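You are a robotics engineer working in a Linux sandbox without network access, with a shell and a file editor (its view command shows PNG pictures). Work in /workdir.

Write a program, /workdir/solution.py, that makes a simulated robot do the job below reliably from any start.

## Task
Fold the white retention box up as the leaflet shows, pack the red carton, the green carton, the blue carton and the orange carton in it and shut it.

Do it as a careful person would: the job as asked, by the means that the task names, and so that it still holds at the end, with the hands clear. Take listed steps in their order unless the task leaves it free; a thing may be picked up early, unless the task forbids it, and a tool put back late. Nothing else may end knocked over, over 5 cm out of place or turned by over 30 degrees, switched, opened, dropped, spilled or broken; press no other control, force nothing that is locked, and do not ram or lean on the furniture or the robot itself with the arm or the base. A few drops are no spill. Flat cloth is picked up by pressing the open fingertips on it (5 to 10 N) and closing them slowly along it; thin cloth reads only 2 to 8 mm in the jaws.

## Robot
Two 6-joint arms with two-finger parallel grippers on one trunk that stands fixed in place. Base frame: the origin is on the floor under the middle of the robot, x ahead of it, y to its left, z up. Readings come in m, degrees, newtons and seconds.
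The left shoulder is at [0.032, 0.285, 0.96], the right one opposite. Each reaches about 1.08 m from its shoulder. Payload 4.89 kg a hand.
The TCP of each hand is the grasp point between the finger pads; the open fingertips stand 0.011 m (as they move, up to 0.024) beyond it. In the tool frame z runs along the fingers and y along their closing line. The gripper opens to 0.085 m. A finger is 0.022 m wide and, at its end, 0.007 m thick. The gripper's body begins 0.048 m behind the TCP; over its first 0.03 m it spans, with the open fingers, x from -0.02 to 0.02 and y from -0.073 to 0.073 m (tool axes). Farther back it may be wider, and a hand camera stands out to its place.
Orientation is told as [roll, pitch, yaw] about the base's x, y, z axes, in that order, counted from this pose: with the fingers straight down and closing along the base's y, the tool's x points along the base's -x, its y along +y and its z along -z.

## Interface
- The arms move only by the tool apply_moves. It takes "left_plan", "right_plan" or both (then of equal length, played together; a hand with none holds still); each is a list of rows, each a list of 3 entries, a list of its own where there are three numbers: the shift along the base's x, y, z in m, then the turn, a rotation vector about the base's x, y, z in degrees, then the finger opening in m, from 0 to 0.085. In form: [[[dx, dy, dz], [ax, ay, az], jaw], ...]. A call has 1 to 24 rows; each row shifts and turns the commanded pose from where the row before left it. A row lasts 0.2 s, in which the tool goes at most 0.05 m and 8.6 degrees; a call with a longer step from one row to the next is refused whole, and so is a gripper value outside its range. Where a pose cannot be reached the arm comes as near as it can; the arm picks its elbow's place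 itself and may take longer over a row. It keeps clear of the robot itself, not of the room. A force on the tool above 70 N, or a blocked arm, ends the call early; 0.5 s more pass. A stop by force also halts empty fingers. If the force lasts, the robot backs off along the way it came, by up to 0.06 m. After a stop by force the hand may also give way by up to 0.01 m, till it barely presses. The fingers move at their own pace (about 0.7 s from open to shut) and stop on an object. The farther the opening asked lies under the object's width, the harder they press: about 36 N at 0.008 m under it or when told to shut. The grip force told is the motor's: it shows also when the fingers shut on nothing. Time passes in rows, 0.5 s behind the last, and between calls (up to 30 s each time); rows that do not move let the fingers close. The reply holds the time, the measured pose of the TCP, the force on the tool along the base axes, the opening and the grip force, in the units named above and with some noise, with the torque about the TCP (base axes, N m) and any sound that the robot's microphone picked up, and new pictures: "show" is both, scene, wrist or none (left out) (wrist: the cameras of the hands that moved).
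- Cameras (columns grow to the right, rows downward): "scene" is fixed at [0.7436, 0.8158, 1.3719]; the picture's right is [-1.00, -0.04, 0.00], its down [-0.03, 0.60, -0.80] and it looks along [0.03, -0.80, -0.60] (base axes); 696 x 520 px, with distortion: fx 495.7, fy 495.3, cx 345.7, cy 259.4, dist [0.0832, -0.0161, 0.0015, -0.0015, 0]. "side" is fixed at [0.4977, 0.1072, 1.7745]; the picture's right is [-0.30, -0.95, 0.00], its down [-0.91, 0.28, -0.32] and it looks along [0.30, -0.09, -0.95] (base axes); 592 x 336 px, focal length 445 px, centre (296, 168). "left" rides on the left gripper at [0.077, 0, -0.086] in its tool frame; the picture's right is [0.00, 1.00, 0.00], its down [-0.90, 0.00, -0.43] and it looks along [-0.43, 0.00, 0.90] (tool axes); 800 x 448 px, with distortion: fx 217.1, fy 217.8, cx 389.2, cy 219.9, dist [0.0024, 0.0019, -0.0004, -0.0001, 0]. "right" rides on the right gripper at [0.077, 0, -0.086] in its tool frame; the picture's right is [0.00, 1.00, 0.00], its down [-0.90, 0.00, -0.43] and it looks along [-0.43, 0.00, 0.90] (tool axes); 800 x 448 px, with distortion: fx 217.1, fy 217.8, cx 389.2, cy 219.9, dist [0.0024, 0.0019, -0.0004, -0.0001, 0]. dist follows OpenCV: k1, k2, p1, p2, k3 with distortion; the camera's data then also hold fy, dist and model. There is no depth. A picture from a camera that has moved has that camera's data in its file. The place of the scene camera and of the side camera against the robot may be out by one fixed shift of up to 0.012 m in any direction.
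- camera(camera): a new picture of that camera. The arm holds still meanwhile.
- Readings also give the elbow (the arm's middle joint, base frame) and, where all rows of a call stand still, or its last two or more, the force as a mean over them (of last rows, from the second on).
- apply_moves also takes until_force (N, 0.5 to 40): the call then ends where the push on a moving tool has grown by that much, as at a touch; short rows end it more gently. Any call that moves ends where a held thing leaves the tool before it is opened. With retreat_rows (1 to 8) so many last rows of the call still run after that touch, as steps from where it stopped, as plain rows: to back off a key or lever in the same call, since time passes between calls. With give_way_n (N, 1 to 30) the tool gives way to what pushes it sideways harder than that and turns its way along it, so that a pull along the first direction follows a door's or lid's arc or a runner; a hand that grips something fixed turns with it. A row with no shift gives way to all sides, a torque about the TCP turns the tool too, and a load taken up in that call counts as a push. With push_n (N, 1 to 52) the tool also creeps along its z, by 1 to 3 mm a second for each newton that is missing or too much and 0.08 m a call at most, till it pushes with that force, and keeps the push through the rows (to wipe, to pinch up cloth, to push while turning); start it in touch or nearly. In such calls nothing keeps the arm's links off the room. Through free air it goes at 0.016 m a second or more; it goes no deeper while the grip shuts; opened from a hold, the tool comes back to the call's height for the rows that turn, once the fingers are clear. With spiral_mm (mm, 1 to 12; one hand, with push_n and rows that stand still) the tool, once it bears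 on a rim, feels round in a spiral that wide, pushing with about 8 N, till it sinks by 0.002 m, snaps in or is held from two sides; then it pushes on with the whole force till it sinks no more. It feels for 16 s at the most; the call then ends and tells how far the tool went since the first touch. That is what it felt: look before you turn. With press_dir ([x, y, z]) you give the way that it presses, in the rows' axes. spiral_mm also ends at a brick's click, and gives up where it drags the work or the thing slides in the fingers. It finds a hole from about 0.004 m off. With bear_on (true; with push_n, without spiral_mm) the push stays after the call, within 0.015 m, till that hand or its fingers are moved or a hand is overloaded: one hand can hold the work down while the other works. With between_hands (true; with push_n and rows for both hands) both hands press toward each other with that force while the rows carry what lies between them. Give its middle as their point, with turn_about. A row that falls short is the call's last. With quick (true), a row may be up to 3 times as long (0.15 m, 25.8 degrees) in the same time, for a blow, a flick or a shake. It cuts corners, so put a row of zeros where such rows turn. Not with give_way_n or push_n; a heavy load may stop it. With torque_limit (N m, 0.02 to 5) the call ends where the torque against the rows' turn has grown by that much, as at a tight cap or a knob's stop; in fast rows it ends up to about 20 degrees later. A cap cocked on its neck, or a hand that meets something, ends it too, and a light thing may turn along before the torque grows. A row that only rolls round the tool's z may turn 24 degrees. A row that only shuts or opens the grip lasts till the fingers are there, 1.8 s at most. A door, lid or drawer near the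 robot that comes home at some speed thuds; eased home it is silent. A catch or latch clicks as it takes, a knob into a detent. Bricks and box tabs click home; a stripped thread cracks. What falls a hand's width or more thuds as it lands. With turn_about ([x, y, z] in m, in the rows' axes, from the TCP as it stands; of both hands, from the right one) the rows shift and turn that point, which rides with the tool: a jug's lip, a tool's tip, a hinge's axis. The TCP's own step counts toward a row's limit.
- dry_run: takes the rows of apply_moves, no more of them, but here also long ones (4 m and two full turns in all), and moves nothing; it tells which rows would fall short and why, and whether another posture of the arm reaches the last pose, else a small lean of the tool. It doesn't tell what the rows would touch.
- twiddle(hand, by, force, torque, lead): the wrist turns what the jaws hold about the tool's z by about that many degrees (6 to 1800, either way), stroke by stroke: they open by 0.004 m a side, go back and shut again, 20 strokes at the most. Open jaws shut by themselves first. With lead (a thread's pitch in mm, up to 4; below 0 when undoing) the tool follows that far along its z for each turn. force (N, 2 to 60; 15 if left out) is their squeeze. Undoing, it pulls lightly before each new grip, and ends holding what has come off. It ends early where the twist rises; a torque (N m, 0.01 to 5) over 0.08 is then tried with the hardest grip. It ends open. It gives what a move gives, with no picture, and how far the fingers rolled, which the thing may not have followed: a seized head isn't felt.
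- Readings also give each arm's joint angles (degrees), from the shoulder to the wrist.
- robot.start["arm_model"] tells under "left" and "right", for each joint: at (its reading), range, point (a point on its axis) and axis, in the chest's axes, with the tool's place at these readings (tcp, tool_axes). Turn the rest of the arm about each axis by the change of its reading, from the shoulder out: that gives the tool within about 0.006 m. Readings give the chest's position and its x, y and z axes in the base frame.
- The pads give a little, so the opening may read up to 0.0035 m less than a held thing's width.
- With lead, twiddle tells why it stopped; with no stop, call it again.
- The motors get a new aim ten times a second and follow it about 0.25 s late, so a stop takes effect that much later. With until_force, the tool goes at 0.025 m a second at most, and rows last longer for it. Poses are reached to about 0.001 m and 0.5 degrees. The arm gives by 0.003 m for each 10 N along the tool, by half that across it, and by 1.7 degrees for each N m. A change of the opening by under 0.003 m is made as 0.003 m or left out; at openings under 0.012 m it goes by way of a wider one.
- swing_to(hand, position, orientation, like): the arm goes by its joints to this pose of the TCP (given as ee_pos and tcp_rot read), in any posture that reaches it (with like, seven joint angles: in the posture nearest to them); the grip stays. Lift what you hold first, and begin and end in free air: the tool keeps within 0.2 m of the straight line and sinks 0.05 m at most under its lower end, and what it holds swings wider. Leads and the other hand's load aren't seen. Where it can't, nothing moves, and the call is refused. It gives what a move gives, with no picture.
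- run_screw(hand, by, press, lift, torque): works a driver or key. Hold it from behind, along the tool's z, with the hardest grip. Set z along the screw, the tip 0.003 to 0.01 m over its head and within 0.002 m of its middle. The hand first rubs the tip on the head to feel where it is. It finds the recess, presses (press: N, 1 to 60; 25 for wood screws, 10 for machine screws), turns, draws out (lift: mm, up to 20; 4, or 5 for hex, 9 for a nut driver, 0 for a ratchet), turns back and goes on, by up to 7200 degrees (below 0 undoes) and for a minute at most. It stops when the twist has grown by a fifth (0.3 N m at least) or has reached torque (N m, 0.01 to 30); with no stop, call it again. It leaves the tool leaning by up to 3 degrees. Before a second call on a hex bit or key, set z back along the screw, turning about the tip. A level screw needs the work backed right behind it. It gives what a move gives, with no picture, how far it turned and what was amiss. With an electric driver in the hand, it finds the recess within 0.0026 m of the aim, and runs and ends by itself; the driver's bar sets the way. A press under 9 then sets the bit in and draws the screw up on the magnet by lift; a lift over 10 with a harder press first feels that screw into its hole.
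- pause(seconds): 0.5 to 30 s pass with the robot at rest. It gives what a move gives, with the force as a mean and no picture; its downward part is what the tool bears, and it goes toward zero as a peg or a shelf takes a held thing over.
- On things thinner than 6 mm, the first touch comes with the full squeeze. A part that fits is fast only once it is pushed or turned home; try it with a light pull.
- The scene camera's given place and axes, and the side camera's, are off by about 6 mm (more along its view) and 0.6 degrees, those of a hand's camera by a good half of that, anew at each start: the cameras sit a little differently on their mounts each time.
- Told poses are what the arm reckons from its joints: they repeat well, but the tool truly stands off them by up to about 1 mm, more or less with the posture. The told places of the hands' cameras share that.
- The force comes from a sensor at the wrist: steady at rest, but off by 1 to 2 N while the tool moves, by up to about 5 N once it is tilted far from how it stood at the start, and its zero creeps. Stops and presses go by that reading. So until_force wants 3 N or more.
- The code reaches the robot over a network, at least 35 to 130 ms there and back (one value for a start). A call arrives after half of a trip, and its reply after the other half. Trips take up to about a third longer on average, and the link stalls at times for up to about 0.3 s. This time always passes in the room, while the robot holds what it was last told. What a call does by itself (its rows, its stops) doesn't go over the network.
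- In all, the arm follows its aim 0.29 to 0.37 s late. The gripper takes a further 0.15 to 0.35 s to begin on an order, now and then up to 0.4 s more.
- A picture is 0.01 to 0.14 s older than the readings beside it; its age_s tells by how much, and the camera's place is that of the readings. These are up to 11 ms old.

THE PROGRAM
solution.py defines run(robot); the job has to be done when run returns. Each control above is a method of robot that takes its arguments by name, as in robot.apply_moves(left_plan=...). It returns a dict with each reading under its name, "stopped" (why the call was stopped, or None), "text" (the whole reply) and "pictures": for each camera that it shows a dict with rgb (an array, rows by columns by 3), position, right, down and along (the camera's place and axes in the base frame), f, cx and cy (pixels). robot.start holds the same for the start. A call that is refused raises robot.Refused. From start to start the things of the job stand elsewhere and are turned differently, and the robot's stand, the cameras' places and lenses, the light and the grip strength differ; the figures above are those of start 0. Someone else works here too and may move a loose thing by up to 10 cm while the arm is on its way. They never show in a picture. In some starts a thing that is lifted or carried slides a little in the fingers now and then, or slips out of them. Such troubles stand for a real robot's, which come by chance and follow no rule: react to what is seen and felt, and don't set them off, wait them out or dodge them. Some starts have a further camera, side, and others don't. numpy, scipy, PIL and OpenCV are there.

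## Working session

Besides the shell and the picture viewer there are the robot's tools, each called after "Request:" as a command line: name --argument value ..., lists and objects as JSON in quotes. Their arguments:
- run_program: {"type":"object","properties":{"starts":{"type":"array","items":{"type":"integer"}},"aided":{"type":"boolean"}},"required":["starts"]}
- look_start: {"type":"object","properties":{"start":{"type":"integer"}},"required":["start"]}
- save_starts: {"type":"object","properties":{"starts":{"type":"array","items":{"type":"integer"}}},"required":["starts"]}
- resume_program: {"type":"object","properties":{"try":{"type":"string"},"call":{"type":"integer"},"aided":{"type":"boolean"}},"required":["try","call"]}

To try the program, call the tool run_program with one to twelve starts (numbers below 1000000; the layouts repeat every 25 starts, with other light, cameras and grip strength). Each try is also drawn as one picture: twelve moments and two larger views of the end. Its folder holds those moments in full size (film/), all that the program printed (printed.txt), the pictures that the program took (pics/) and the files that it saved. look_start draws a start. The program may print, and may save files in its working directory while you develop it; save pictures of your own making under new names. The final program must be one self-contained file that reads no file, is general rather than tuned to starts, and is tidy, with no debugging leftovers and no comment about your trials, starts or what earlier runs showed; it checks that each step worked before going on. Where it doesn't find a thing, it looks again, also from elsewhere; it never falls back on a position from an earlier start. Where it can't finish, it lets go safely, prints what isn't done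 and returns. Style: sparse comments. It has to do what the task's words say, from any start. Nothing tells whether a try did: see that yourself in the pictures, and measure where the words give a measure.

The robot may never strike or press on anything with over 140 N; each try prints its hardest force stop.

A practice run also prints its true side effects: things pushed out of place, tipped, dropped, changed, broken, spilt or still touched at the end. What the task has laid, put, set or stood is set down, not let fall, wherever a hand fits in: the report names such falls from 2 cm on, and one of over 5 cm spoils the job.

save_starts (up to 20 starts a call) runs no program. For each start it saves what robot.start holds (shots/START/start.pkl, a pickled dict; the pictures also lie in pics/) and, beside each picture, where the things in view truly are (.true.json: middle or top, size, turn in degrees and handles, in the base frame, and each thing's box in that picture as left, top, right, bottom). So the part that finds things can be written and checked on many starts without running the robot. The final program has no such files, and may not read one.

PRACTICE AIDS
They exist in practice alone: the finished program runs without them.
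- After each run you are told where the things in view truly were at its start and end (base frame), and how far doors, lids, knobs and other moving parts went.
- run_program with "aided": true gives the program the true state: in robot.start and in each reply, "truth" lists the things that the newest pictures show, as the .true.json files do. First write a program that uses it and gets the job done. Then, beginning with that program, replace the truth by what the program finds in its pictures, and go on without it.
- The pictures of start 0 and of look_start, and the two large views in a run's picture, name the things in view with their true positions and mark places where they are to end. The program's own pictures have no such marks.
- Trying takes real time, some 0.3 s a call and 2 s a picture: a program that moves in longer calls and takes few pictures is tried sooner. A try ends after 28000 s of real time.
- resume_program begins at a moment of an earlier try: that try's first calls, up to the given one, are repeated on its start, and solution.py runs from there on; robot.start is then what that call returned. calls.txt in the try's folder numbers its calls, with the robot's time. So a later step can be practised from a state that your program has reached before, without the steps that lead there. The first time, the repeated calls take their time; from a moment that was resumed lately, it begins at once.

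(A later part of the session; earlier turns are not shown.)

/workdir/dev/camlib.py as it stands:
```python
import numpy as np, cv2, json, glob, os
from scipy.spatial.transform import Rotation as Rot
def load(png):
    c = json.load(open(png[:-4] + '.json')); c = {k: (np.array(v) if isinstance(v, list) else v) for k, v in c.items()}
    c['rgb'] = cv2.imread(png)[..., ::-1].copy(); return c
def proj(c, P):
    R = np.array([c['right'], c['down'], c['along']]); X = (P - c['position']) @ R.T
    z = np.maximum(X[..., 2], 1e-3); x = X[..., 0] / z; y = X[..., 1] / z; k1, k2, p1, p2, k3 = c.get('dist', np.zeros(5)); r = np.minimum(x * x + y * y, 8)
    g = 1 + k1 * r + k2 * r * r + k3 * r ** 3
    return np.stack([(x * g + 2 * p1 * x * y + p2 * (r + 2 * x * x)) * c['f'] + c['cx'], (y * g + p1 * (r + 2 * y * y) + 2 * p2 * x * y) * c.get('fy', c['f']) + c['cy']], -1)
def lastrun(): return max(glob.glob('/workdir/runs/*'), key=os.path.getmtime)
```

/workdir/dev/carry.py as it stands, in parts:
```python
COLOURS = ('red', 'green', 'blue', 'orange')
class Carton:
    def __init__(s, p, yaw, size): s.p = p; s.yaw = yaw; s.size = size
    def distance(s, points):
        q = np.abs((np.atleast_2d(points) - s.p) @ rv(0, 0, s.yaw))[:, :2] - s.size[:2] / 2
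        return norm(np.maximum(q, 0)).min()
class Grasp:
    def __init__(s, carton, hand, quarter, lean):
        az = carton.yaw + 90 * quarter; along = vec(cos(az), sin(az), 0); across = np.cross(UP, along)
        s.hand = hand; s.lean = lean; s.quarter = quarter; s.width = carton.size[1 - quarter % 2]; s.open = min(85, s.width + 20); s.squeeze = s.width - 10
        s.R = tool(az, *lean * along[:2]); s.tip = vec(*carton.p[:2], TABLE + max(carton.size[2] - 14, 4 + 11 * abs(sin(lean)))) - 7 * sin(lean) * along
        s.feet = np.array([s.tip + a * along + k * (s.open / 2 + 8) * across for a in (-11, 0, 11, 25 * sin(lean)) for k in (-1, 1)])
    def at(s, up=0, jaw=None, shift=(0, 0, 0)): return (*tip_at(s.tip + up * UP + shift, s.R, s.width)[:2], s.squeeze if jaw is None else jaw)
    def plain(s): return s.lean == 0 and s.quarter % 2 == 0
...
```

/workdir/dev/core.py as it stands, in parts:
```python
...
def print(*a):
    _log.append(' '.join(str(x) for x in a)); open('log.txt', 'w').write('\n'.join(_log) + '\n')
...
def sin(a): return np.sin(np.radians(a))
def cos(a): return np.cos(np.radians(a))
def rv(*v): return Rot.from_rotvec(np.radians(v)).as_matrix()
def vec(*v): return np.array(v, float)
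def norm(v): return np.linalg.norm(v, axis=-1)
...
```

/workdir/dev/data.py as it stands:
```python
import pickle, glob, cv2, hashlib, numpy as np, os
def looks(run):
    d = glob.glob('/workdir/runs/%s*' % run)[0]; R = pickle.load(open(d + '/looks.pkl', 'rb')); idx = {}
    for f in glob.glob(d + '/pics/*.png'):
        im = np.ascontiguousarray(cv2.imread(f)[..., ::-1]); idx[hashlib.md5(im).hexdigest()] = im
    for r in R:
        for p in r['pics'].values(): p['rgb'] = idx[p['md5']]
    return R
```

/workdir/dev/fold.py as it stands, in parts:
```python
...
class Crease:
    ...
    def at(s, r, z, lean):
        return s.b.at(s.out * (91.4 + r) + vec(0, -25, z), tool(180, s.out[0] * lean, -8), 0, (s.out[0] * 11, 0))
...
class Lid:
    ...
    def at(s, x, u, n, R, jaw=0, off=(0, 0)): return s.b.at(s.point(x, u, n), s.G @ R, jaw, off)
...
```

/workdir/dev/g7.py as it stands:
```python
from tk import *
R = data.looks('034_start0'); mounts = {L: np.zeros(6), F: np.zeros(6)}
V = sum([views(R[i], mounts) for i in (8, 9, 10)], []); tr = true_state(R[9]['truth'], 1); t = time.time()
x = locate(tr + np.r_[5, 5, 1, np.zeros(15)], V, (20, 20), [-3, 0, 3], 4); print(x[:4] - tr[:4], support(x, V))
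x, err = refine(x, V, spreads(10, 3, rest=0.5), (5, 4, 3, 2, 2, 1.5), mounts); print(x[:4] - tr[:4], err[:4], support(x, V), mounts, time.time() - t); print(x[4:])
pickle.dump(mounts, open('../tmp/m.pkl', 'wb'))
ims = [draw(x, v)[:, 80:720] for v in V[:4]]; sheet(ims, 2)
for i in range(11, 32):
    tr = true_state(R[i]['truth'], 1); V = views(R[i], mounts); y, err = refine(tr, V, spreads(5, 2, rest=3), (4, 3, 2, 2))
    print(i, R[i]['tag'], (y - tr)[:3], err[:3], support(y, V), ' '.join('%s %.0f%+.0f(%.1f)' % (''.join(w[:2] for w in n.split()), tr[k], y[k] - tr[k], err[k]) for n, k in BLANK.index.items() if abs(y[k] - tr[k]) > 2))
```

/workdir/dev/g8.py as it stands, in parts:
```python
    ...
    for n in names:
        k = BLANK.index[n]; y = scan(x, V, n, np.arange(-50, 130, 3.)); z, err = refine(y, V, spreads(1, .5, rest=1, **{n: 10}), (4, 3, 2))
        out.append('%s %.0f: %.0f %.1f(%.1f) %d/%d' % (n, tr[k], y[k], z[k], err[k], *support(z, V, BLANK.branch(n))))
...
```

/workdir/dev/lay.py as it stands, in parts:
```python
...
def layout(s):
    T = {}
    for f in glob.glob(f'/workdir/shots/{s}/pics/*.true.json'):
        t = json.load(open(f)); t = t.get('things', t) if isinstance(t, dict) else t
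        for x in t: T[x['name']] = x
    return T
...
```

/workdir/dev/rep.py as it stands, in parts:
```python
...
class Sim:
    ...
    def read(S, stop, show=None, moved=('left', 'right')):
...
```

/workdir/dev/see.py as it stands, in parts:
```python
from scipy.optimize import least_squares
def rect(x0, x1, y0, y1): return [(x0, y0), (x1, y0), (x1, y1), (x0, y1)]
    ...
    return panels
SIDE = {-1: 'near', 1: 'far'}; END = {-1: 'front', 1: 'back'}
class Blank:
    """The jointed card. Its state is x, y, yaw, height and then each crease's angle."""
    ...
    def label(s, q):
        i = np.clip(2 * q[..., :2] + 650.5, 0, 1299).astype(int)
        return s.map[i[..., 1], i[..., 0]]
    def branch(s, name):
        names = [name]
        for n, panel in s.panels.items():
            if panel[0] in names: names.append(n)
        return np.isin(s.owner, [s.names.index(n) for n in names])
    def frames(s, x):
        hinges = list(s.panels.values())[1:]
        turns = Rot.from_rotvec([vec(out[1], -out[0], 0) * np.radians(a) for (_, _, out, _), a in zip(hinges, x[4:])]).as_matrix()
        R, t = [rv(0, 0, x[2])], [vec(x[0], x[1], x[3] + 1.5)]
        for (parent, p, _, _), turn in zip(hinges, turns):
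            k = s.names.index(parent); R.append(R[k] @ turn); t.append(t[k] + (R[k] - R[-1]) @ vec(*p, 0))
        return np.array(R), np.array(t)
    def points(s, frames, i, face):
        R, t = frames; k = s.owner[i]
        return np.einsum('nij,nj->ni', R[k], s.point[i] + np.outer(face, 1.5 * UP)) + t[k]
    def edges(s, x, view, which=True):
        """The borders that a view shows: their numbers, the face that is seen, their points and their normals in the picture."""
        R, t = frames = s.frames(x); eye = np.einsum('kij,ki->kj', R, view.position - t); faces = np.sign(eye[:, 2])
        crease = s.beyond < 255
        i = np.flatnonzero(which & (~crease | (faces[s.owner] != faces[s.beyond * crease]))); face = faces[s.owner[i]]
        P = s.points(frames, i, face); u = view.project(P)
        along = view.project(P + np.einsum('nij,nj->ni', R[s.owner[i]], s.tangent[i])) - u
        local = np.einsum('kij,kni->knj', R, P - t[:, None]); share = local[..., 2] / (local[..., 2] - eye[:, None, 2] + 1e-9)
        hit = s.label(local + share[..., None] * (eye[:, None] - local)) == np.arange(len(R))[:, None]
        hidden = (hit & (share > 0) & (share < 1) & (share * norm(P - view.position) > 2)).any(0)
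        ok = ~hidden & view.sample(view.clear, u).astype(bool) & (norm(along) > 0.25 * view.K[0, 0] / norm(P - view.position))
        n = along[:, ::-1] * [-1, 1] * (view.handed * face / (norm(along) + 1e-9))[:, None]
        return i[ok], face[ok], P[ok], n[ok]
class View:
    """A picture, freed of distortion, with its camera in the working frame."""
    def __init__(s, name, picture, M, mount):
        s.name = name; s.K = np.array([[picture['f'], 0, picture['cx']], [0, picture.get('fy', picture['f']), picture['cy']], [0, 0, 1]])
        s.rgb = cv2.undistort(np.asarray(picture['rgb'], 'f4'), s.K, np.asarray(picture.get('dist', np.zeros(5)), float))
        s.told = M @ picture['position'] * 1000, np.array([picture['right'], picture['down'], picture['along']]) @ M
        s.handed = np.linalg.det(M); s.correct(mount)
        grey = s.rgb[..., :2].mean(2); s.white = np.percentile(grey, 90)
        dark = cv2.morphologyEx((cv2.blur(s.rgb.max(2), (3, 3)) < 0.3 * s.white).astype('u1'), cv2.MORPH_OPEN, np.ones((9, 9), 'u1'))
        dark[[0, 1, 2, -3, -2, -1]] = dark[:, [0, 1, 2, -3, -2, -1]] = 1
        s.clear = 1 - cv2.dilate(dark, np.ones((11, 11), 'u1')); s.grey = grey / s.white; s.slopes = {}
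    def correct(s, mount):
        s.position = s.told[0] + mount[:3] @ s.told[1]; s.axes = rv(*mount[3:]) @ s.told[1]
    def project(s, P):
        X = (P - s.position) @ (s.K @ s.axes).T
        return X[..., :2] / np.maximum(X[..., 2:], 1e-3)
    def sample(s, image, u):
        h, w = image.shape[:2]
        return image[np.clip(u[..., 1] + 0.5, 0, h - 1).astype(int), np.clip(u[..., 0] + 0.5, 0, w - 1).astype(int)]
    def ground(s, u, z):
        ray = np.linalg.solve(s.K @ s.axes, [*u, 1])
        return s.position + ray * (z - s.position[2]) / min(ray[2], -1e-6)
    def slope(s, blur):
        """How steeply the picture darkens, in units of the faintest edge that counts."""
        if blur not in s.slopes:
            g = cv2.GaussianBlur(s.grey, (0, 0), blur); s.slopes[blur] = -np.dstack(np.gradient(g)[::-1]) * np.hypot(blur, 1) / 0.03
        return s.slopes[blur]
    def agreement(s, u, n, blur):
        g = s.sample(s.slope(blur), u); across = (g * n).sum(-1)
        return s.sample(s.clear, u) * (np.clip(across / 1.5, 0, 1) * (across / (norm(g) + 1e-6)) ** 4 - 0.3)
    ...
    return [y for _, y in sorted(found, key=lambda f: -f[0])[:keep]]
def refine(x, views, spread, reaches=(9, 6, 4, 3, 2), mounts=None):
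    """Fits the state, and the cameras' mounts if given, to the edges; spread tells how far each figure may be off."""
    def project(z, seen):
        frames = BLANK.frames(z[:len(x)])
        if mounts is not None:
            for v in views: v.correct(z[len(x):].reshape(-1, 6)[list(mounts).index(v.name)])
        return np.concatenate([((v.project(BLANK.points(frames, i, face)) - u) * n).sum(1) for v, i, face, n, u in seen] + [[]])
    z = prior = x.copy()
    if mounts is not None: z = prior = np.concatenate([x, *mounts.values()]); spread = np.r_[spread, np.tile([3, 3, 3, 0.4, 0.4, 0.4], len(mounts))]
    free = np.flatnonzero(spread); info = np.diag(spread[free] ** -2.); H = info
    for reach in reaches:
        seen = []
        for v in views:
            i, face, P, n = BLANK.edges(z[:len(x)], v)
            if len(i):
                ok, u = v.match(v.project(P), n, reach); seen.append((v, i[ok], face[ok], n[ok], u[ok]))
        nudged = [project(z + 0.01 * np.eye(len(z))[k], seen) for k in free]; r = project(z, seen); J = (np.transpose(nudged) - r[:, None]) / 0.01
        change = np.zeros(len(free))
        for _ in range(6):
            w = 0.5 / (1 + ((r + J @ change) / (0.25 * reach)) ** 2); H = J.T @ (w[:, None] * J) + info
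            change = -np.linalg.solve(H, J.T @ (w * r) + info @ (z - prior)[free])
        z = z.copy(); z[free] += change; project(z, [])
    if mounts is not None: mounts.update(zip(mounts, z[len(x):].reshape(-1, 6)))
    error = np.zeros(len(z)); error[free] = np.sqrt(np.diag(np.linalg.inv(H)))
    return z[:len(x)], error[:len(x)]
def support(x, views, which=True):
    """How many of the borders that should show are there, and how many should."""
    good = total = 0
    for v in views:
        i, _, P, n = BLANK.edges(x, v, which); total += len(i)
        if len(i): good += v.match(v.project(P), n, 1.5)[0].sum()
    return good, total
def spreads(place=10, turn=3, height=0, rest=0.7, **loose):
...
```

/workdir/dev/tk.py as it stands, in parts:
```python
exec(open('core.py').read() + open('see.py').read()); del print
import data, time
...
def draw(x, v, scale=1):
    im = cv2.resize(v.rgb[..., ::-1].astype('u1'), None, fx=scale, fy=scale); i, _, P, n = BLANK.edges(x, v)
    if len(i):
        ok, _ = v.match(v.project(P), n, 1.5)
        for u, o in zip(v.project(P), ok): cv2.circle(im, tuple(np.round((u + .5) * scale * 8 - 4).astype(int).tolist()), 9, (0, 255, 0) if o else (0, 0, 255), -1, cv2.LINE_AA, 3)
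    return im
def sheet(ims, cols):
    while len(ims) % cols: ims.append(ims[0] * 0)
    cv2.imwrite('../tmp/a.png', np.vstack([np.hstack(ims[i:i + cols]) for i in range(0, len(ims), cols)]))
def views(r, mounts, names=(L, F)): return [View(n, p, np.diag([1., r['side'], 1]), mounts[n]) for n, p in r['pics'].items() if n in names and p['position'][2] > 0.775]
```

View /workdir/tmp/a.png

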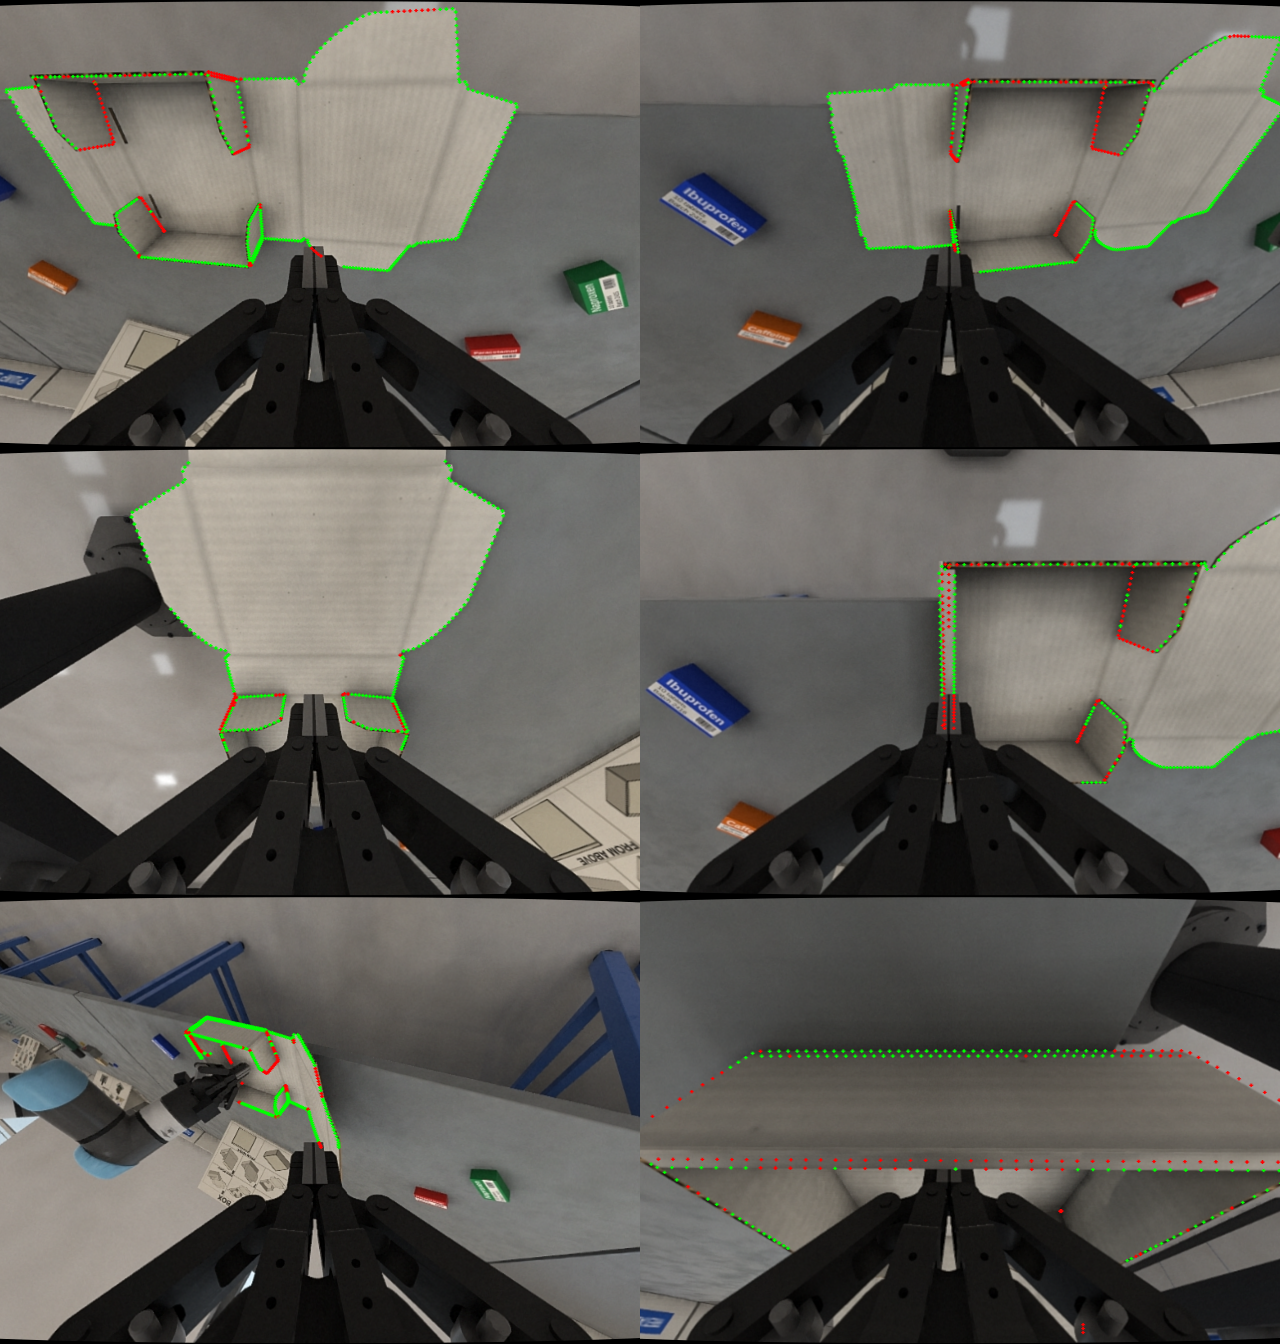

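```bash
cd /workdir/dev; cp see.py old/see1.py; python - <<'E'
s = open('see.py').read()
a, b = s.index('    def edges(s'), s.index('class View')
s = s[:a] + '''    def edges(s, x, view, which=True):
        """The borders that a view shows; n is the way in which the picture darkens across each, if signed."""
        R, t = frames = s.frames(x); eye = np.einsum('kij,ki->kj', R, view.position - t); faces = np.sign(eye[:, 2])
        crease = s.beyond < 255
        i = np.flatnonzero(which & (~crease | (faces[s.owner] != faces[s.beyond * crease]))); face = faces[s.owner[i]]
        P, Q = s.points(frames, i, face), s.points(frames, i, -face); u = view.project(P)
        along = view.project(P + np.einsum('nij,nj->ni', R[s.owner[i]], s.tangent[i])) - u
        n = along[:, ::-1] * [-1, 1] * (view.handed * face / (norm(along) + 1e-9))[:, None]
        band = ((view.project(Q) - u) * n).sum(1) * ~crease[i]; signed = (band > 0.5) | (R[s.owner[i], 2, 2] > 0.97) & ~crease[i]
        wide = norm(along) > 0.25 * view.K[0, 0] / norm(P - view.position); both = wide & (band > 1.5)
        i, face, P, n, signed = (np.concatenate([a[wide], b[both]]) for a, b in ((i, i), (face, -face), (P, Q), (n, -n), (signed, signed)))
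        local = np.einsum('kij,kni->knj', R, P - t[:, None]); share = local[..., 2] / (local[..., 2] - eye[:, None, 2] + 1e-9)
        hit = s.label(local + share[..., None] * (eye[:, None] - local)) == np.arange(len(R))[:, None]
        hidden = (hit & (share > 0) & (share < 1) & (share * norm(P - view.position) > 2)).any(0)
        ok = ~hidden & view.sample(view.clear, view.project(P)).astype(bool)
        return Edges(i[ok], face[ok], P[ok], n[ok], signed[ok])
''' + s[b:]
s = s.replace("SIDE = {-1:", "Edges = namedtuple('Edges', 'i face P n signed')\nSIDE = {-1:").replace("from scipy.optimize import least_squares", "from collections import namedtuple\nfrom scipy.optimize import least_squares")
a, b = s.index('    def agreement(s'), s.index('def refine')
s = s[:a] + '''    def agreement(s, P, n, signed, blur):
        u = s.project(P); g = s.sample(s.slope(blur), u); across = (g * n).sum(-1); across = np.where(signed, across, abs(across))
        return s.sample(s.clear, u) * (np.clip(across / 1.5, 0, 1) * (across / (norm(g) + 1e-6)) ** 4 - 0.3)
    def match(s, e, reach):
        if not len(e.i): return np.zeros(0, bool), np.zeros((0, 2))
        u, n = s.project(e.P), e.n; d = np.arange(-reach - 0.5, reach + 0.6, 0.5); at = (u[:, None] + d[:, None] * n[:, None]).astype('f4'); rows = np.arange(len(u))
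        g = cv2.remap(s.slope(0.8), at[..., 0], at[..., 1], cv2.INTER_CUBIC); p = (g * n[:, None]).sum(2); p = np.where(e.signed[:, None], p, abs(p)); mid = p[:, 1:-1]
        peak = (mid > 1) & (mid >= p[:, 2:]) & (mid > p[:, :-2]) & (mid > 0.8 * norm(g)[:, 1:-1]) & (s.sample(s.clear, at)[:, 1:-1] > 0)
        j = np.where(peak, np.minimum(mid, 3) - 2 * abs(d[1:-1]) / reach, -9).argmax(1); a, b, c = (p[rows, j + k] for k in range(3))
        return peak[rows, j], u + n * (d[j + 1] + 0.25 * (a - c) / np.minimum(a - 2 * b + c, -1e-6))[:, None]
BLANK = Blank()
def agreement(x, views, which=True, blur=1.5):
    return sum(v.agreement(*BLANK.edges(x, v, which)[2:], blur).sum() for v in views)
def scan(x, views, name, angles):
    tries = np.tile(x, (len(angles), 1)); tries[:, BLANK.index[name]] = angles; which = BLANK.branch(name)
    return max(tries, key=lambda y: agreement(y, views, which, 1.2) - 0.02 * abs(y - x).sum())
def search(x, views, span, yaws, step, keep=1):
    """The best places for the card as it is folded, on a grid around x."""
    grid = np.stack(np.meshgrid(*[np.arange(-r, r + 1., step) for r in span], [0.]), -1).reshape(-1, 3); found = []
    for yaw in yaws:
        y = x.copy(); y[2] += yaw; total = np.zeros(len(grid))
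        for v in views:
            e = BLANK.edges(y, v); i = np.flatnonzero(e.face == e.face); k = max(1, len(i) // 90); i = i[::k]
            total += k * v.agreement(e.P[i] + grid[:, None], e.n[i], e.signed[i], min(3.5, step / 2)).sum(1)
        y[:2] += grid[total.argmax(), :2]; found.append((total.max(), y))
    return [y for _, y in sorted(found, key=lambda f: -f[0])[:keep]]
''' + s[b:]
s = s.replace('''            i, face, P, n = BLANK.edges(z[:len(x)], v)
            if len(i):
                ok, u = v.match(v.project(P), n, reach); seen.append((v, i[ok], face[ok], n[ok], u[ok]))''', '''            e = BLANK.edges(z[:len(x)], v); ok, u = v.match(e, reach); seen.append((v, e.i[ok], e.face[ok], e.n[ok], u[ok]))''')
s = s.replace('''    good = total = 0
    for v in views:
        i, _, P, n = BLANK.edges(x, v, which); total += len(i)
        if len(i): good += v.match(v.project(P), n, 1.5)[0].sum()
    return good, total''', '''    found = np.concatenate([v.match(BLANK.edges(x, v, which), 1.5)[0] for v in views])
    return int(found.sum()), len(found)''')
open('see.py', 'w').write(s)
s = open('tk.py').read()
s = s.replace("i, _, P, n = BLANK.edges(x, v)\n    if len(i):\n        ok, _ = v.match(v.project(P), n, 1.5)", "e = BLANK.edges(x, v); P = e.P\n    if len(P):\n        ok, _ = v.match(e, 1.5)")
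open('tk.py', 'w').write(s)
E
python g7.py | head -3; sed -i 's/np.arange(-50, 130, 3.)/np.arange(-50, 130, 1.5)/' g8.py; python g8.py
```

```text
[2.3 1.  0.2 0. ] (1689, 2456)
[-0.6  0.5  0.4  0. ] [0.1 0.1 0.1 0. ] (2352, 2456) {'left': array([-2. , -0.6, -0.8, -0.4, -0. ,  0.1]), 'right': array([ 0.5, -1.2, -3.1, -0.4, -0.1,  0.3])} 1.5107355117797852
[ 0.   0.4  0.   0.1 -0.2  0.4 -0.5  0.2  0.3  0.3 -0.2  0.4  0.1  0.2]
11 tilt far 16: 14 15.1(0.3) 99/112 0.3s
13 near side near 89: 110 109.8(0.2) 71/203 | near front ear -34: -22 -22.4(9.7) 0/6 | near back ear -34: -16 -16.1(0.5) 19/34 1.0s
14 far side far 90: 90 90.0(0.2) 153/187 | far front ear -37: -40 -37.6(0.8) 32/36 | far back ear -37: -36 -37.3(0.6) 33/45 1.1s
15 ear near front ear 83: 84 83.6(0.4) 46/51 0.3s
16 ear far front ear 83: 84 83.2(0.3) 55/62 0.3s
17 unhold near 84: 80 84.0(0.4) 94/112 | far 85: 85 85.5(0.2) 195/234 | near front ear 83: 92 92.5(0.4) 26/37 | far front ear 83: 84 83.4(0.3) 52/60 1.6s
19 ear far back ear 83: 84 83.9(0.3) 48/68 0.6s
20 ear near back ear 84: 84 85.2(0.4) 35/49 0.4s
21 place near 85: 85 85.6(0.2) 288/388 | far 85: 85 84.9(0.3) 296/366 | near front ear 83: 84 83.2(0.4) 86/108 | far front ear 83: 84 83.5(0.4) 68/95 | near back ear 84: 85 84.9(0.4) 85/114 | far back ear 83: 84 83.8(0.3) 98/124 2.7s
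24 lift front 48: -18 -18.9(0.5) 12/12 0.2s
25 sweep front 52: 54 54.1(0.3) 102/115 | top 44: 42 43.0(1.3) 92/101 | inner 31: 28 30.5(1.7) 63/63 0.8s
26 tucked front 90: 92 92.9(0.3) 97/132 | inner 104: 102 103.0(1.0) 44/56 0.6s
27 front front 90: 92 93.3(0.3) 53/95 | inner 86: 86 85.2(1.1) 26/36 0.7s
29 lift lid 38: 37 36.5(0.6) 84/112 0.6s
30 back lid 38: 37 37.5(0.8) 81/129 0.4s
31 wing fork near wing 0: -2 -0.2(1.3) 28/58 0.5s
```

```bash
cd /workdir/dev; cat > g9.py <<'E'
from tk import *
ims = []
for run in ('034_start0', '035_start24', '035_start14', '035_start23'):
    for r in data.looks(run):
        if r['tag'].startswith('carton'):
            n = r['tag'].split()[1]; v = views(r, {L: np.zeros(6), F: np.zeros(6)})[0]; u = v.project(np.diag([1, r['side'], 1]) @ r['truth'][n + ' carton']['centre'] * 1000).astype(int)
            im = cv2.copyMakeBorder(v.rgb[..., ::-1].astype('u1'), 100, 100, 100, 100, 0)[u[1] + 40:u[1] + 160, u[0] + 30:u[0] + 170]; ims.append(cv2.resize(im, None, fx=2, fy=2))
for s in (3, 8, 11, 17, 22):
    o = pickle.load(open(f'/workdir/shots/{s}/start.pkl', 'rb')); from lay import layout; T = layout(s); row = []
    for n in ('red', 'green', 'blue', 'orange'):
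        h = L if n in ('red', 'green') else F; v = View(h, o['pictures'][h], np.eye(3), np.zeros(6)); u = v.project(np.array(T[n + ' carton']['centre']) * 1000).astype(int)
        row.append(cv2.resize(cv2.copyMakeBorder(v.rgb[..., ::-1].astype('u1'), 100, 100, 100, 100, 0)[u[1] + 70:u[1] + 130, u[0] + 65:u[0] + 135], None, fx=2, fy=2))
    ims.append(np.vstack([np.hstack(row[:2]), np.hstack(row[2:])]))
sheet(ims, 5)
E
python g9.py
```

```text
(no output)
```

View /workdir/tmp/a.png

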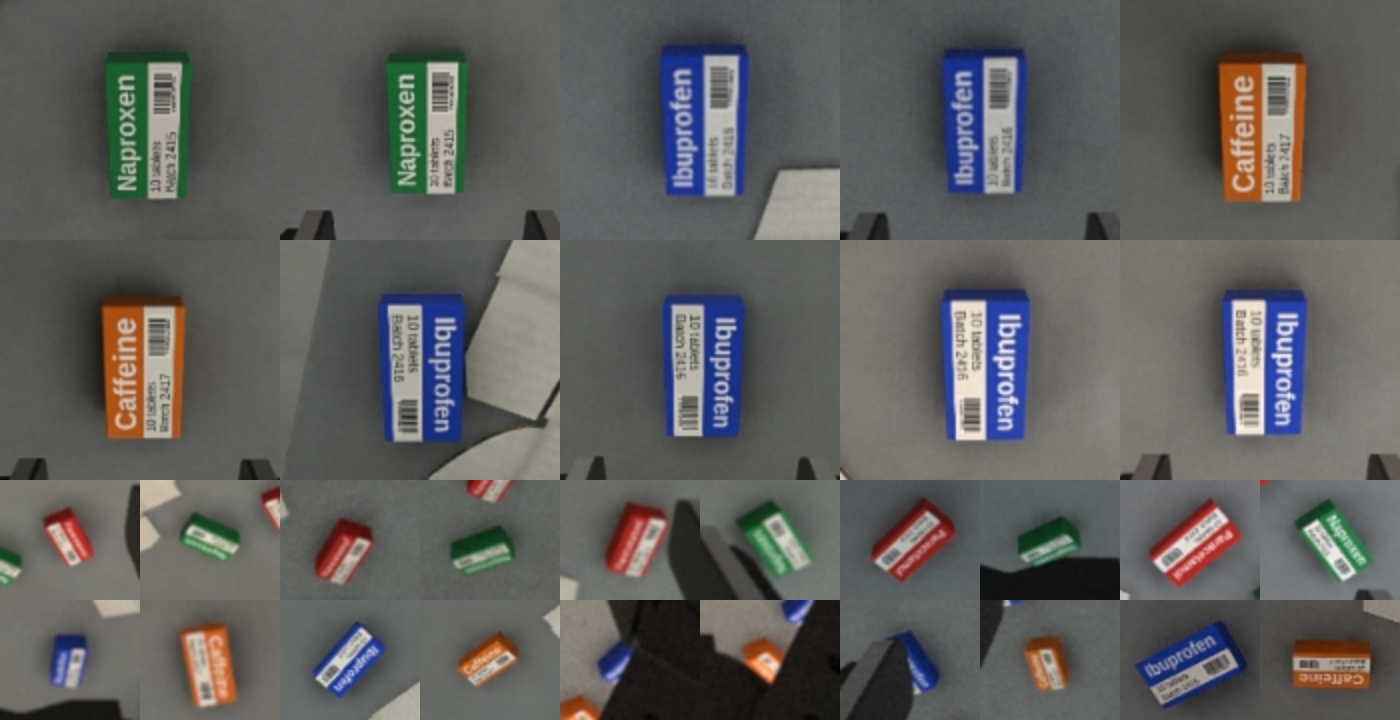

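```bash
cd /workdir/dev; cat > find.py <<'E'
HUES = {'red': (358, 11), 'green': (143, 30), 'blue': (230, 18), 'orange': (24, 11)}
SIZES = [vec(66, 36, 21), vec(66, 21, 36), vec(36, 21, 66)]
CORNERS = np.array([(x, y, z) for x in (-0.5, 0.5) for y in (-0.5, 0.5) for z in (-0.5, 0.5)])
FAN = np.array([cos(np.arange(0, 360, 15)), sin(np.arange(0, 360, 15))])
class Carton:
    def __init__(s, p, yaw, size, misfit=0): s.p = p; s.yaw = yaw; s.size = size; s.misfit = misfit
    def corners(s): return s.p + CORNERS * s.size @ rv(0, 0, -s.yaw)
    def distance(s, points):
        q = np.abs((np.atleast_2d(points) - s.p) @ rv(0, 0, s.yaw))[:, :2] - s.size[:2] / 2
        return norm(np.maximum(q, 0)).min()
def patches(view, name):
    """The pixels of each patch of a carton's colour."""
    hue, saturation, value = cv2.split(cv2.cvtColor(view.rgb / view.tint, cv2.COLOR_RGB2HSV)); middle, width = HUES[name]
    off = abs((hue - middle + 180) % 360 - 180); strong = (off < width) & (saturation > 0.5) & (value > 0.2 * view.white)
    faint = (off < width + 5) & (saturation > 0.25) & (value > 0.15 * view.white)
    count, labels = cv2.connectedComponents(cv2.dilate(faint.astype('u1'), np.ones((5, 5), 'u1')))
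    return [np.argwhere(faint & (labels == k))[:, ::-1] for k in np.flatnonzero(np.bincount(labels[strong]) > 25)]
def fit_carton(view, pixels, floor=TABLE):
    """The block whose outline best wraps the pixels; its misfit is in mm."""
    reach = (pixels @ FAN).max(0); fits = []
    for size, doubt in zip(SIZES, (0, 0.7, 0.7)):
        start = view.ground(pixels.mean(0), floor + size[2] / 2); scale = abs((start - view.position) @ view.axes[2]) / view.K[0, 0]
        def block(q): return Carton(vec(q[0], q[1], start[2]), q[2], size)
        def gaps(q): return ((view.project(block(q).corners()) @ FAN).max(0) - reach) * scale
        fit = least_squares(gaps, min(([*start[:2], a] for a in range(0, 180, 12)), key=lambda q: np.var(gaps(q))), max_nfev=12)
        fits.append(block(fit.x)); fits[-1].misfit = np.sqrt(np.mean(fit.fun ** 2)) + doubt * scale
    return min(fits, key=lambda c: c.misfit)
def cartons_in(view, name, edge, floor=TABLE):
    found = []
    for pixels in patches(view, name):
        p = view.ground(pixels.mean(0), floor + 10)
        if edge - 20 < p[0] < 1250 and abs(p[1]) < 640: found.append(fit_carton(view, pixels, floor))
    return found
E
python - <<'E'
s = open('/workdir/dev/see.py').read()
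s = s.replace("s.grey = grey / s.white; s.slopes = {}", "s.grey = grey / s.white; s.slopes = {}\n        s.tint = np.median(s.rgb[s.clear > 0] / (grey[s.clear > 0, None] + 1), axis=0)")
open('/workdir/dev/see.py', 'w').write(s)
s = open('/workdir/dev/tk.py').read().replace("open('see.py').read())", "open('see.py').read() + open('find.py').read())")
open('/workdir/dev/tk.py', 'w').write(s)
s = open('/workdir/dev/carry.py').read(); a, b = s.index('class Carton'), s.index('class Grasp'); open('/workdir/dev/carry.py', 'w').write(s[:a] + s[b:])
E
cat > g10.py <<'E'
from tk import *
from lay import layout
def show(c, t, M=np.eye(3)):
    d = c.p - M @ t['centre'] * 1000; return '[%.1f %.1f %.0f m%.1f%s]' % (d[0], d[1], (c.yaw - M[1, 1] * t['yaw'] + 90) % 180 - 90, c.misfit, '' if c.size[2] == 21 else ' UP')
for run in ('034_start0', '035_start24', '035_start14', '035_start23'):
    for r in data.looks(run):
        M = np.diag([1, r['side'], 1.])
        if r['tag'].startswith('carton'):
            n = r['tag'].split()[1]; v = views(r, {L: np.zeros(6), F: np.zeros(6)})[0]; print(run, n, [show(c, r['truth'][n + ' carton'], M) for c in cartons_in(v, n, 570)])
        if r['tag'] == 'survey' and r['pics']:
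            for n in HUES: print(run, 'survey', n, *[(h, *[show(c, r['truth'][n + ' carton']) for c in cartons_in(View(h, p, np.eye(3), np.zeros(6)), n, 570)]) for h, p in r['pics'].items()])
E
python g10.py | tr -d "'"
```

```text
034_start0 survey red (left, [3.1 2.2 0 m1.2]) (right, [7.6 -15.8 -76 m6.2]) (scene, [0.3 3.8 -0 m1.5]) (side, [0.3 -25.2 7 m6.8 UP])
034_start0 survey green (left, [-1.1 3.1 6 m5.0]) (right, [4.3 -2.0 1 m1.9]) (scene, [1.3 7.1 1 m1.9]) (side, [4.0 -2.0 1 m1.6])
034_start0 survey blue (left,) (right, [-0.7 7.8 0 m3.6 UP], [8.2 -12.1 0 m8.4 UP]) (scene,) (side, [5.1 0.8 0 m1.0])
034_start0 survey orange (left, [6.2 19.2 -83 m5.9]) (right, [-22.5 -5.7 7 m7.1 UP]) (scene, [1.2 36.2 4 m1.7]) (side, [261.1 181.2 -19 m49.7], [225.3 304.9 18 m12.5], [4.7 1.3 -0 m0.9])
034_start0 green [[-0.2 3.4 0 m0.7]]
034_start0 green [[-0.1 2.9 -0 m0.9]]
035_start24 survey red (left,) (right, [-0.9 10.2 2 m0.9]) (scene, [-9.2 -13.5 2 m11.3 UP], [-8.5 12.4 9 m8.2 UP]) (side, [0.3 -2.0 0 m1.9])
035_start24 survey green (left, [-9.2 -2.6 -0 m7.0]) (right, [-3.1 10.0 -2 m2.0]) (scene,) (side,)
035_start24 survey blue (left,) (right, [-17.0 11.7 -1 m8.5 UP], [6.3 -0.6 -1 m5.4 UP]) (scene, [-4.3 12.2 0 m1.3]) (side,)
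035_start24 survey orange (left, [1.9 -13.4 0 m0.7]) (right, [19.0 -21.7 34 m17.6]) (scene, [-10.9 6.6 -1 m1.4]) (side, [-2.8 0.7 1 m1.3])
035_start24 blue [[-1.3 -0.4 -0 m0.5]]
035_start24 blue [[-1.4 -0.4 -1 m0.6]]
035_start14 survey red (left, [-5.1 2.8 1 m3.9]) (right, [11.1 3.0 -16 m6.9]) (scene, [-5.6 12.9 -1 m1.6]) (side, [-7.7 -2.5 6 m5.1])
035_start14 survey green (left, [-12.2 3.0 0 m6.4]) (right, [7.5 8.0 -3 m1.7]) (scene, [-5.0 13.6 1 m2.3]) (side,)
035_start14 survey blue (left, [-4.0 4.9 2 m1.1]) (right, [4.3 1.7 0 m0.7]) (scene, [-95.3 410.0 -16 m43.2], [-6.1 10.4 1 m1.0]) (side, [-2.8 -1.7 2 m0.9])
035_start14 survey orange (left, [-2.9 28.3 84 m7.8]) (right, [3.8 0.7 1 m1.2]) (scene, [-5.9 9.4 2 m1.0]) (side, [-3.5 -0.4 4 m1.2])
035_start14 orange [[1.6 -2.3 -0 m0.5]]
035_start14 orange [[1.1 -3.1 -1 m0.5]]
035_start14 blue [[1.8 3.5 -0 m0.4]]
035_start14 blue [[0.8 2.6 -0 m0.4]]
035_start23 survey red (left, [-22.6 -16.3 -23 m23.3]) (right, [2.8 6.6 2 m1.3]) (scene,) (side, [-2.1 -7.4 -0 m1.5])
035_start23 survey green (left, [0.5 1.8 -1 m1.6]) (right, [10.6 -17.9 48 m16.7]) (scene,) (side, [-0.9 -8.5 1 m2.0])
035_start23 survey blue (left, [7.3 17.0 51 m17.6]) (right, [1.2 3.8 1 m0.6]) (scene, [-149.9 276.2 13 m49.9 UP], [-9.1 7.4 0 m0.6]) (side, [-2.2 -4.3 -1 m0.9])
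035_start23 survey orange (left, [2.6 -10.8 10 m3.5]) (right, [-1.0 4.4 -9 m4.1]) (scene, [-9.9 6.2 -1 m0.3]) (side, [-2.2 -4.7 -2 m0.4])
035_start23 blue [[-0.9 2.3 1 m0.5]]
035_start23 blue [[-0.6 1.2 -1 m0.5]]
```

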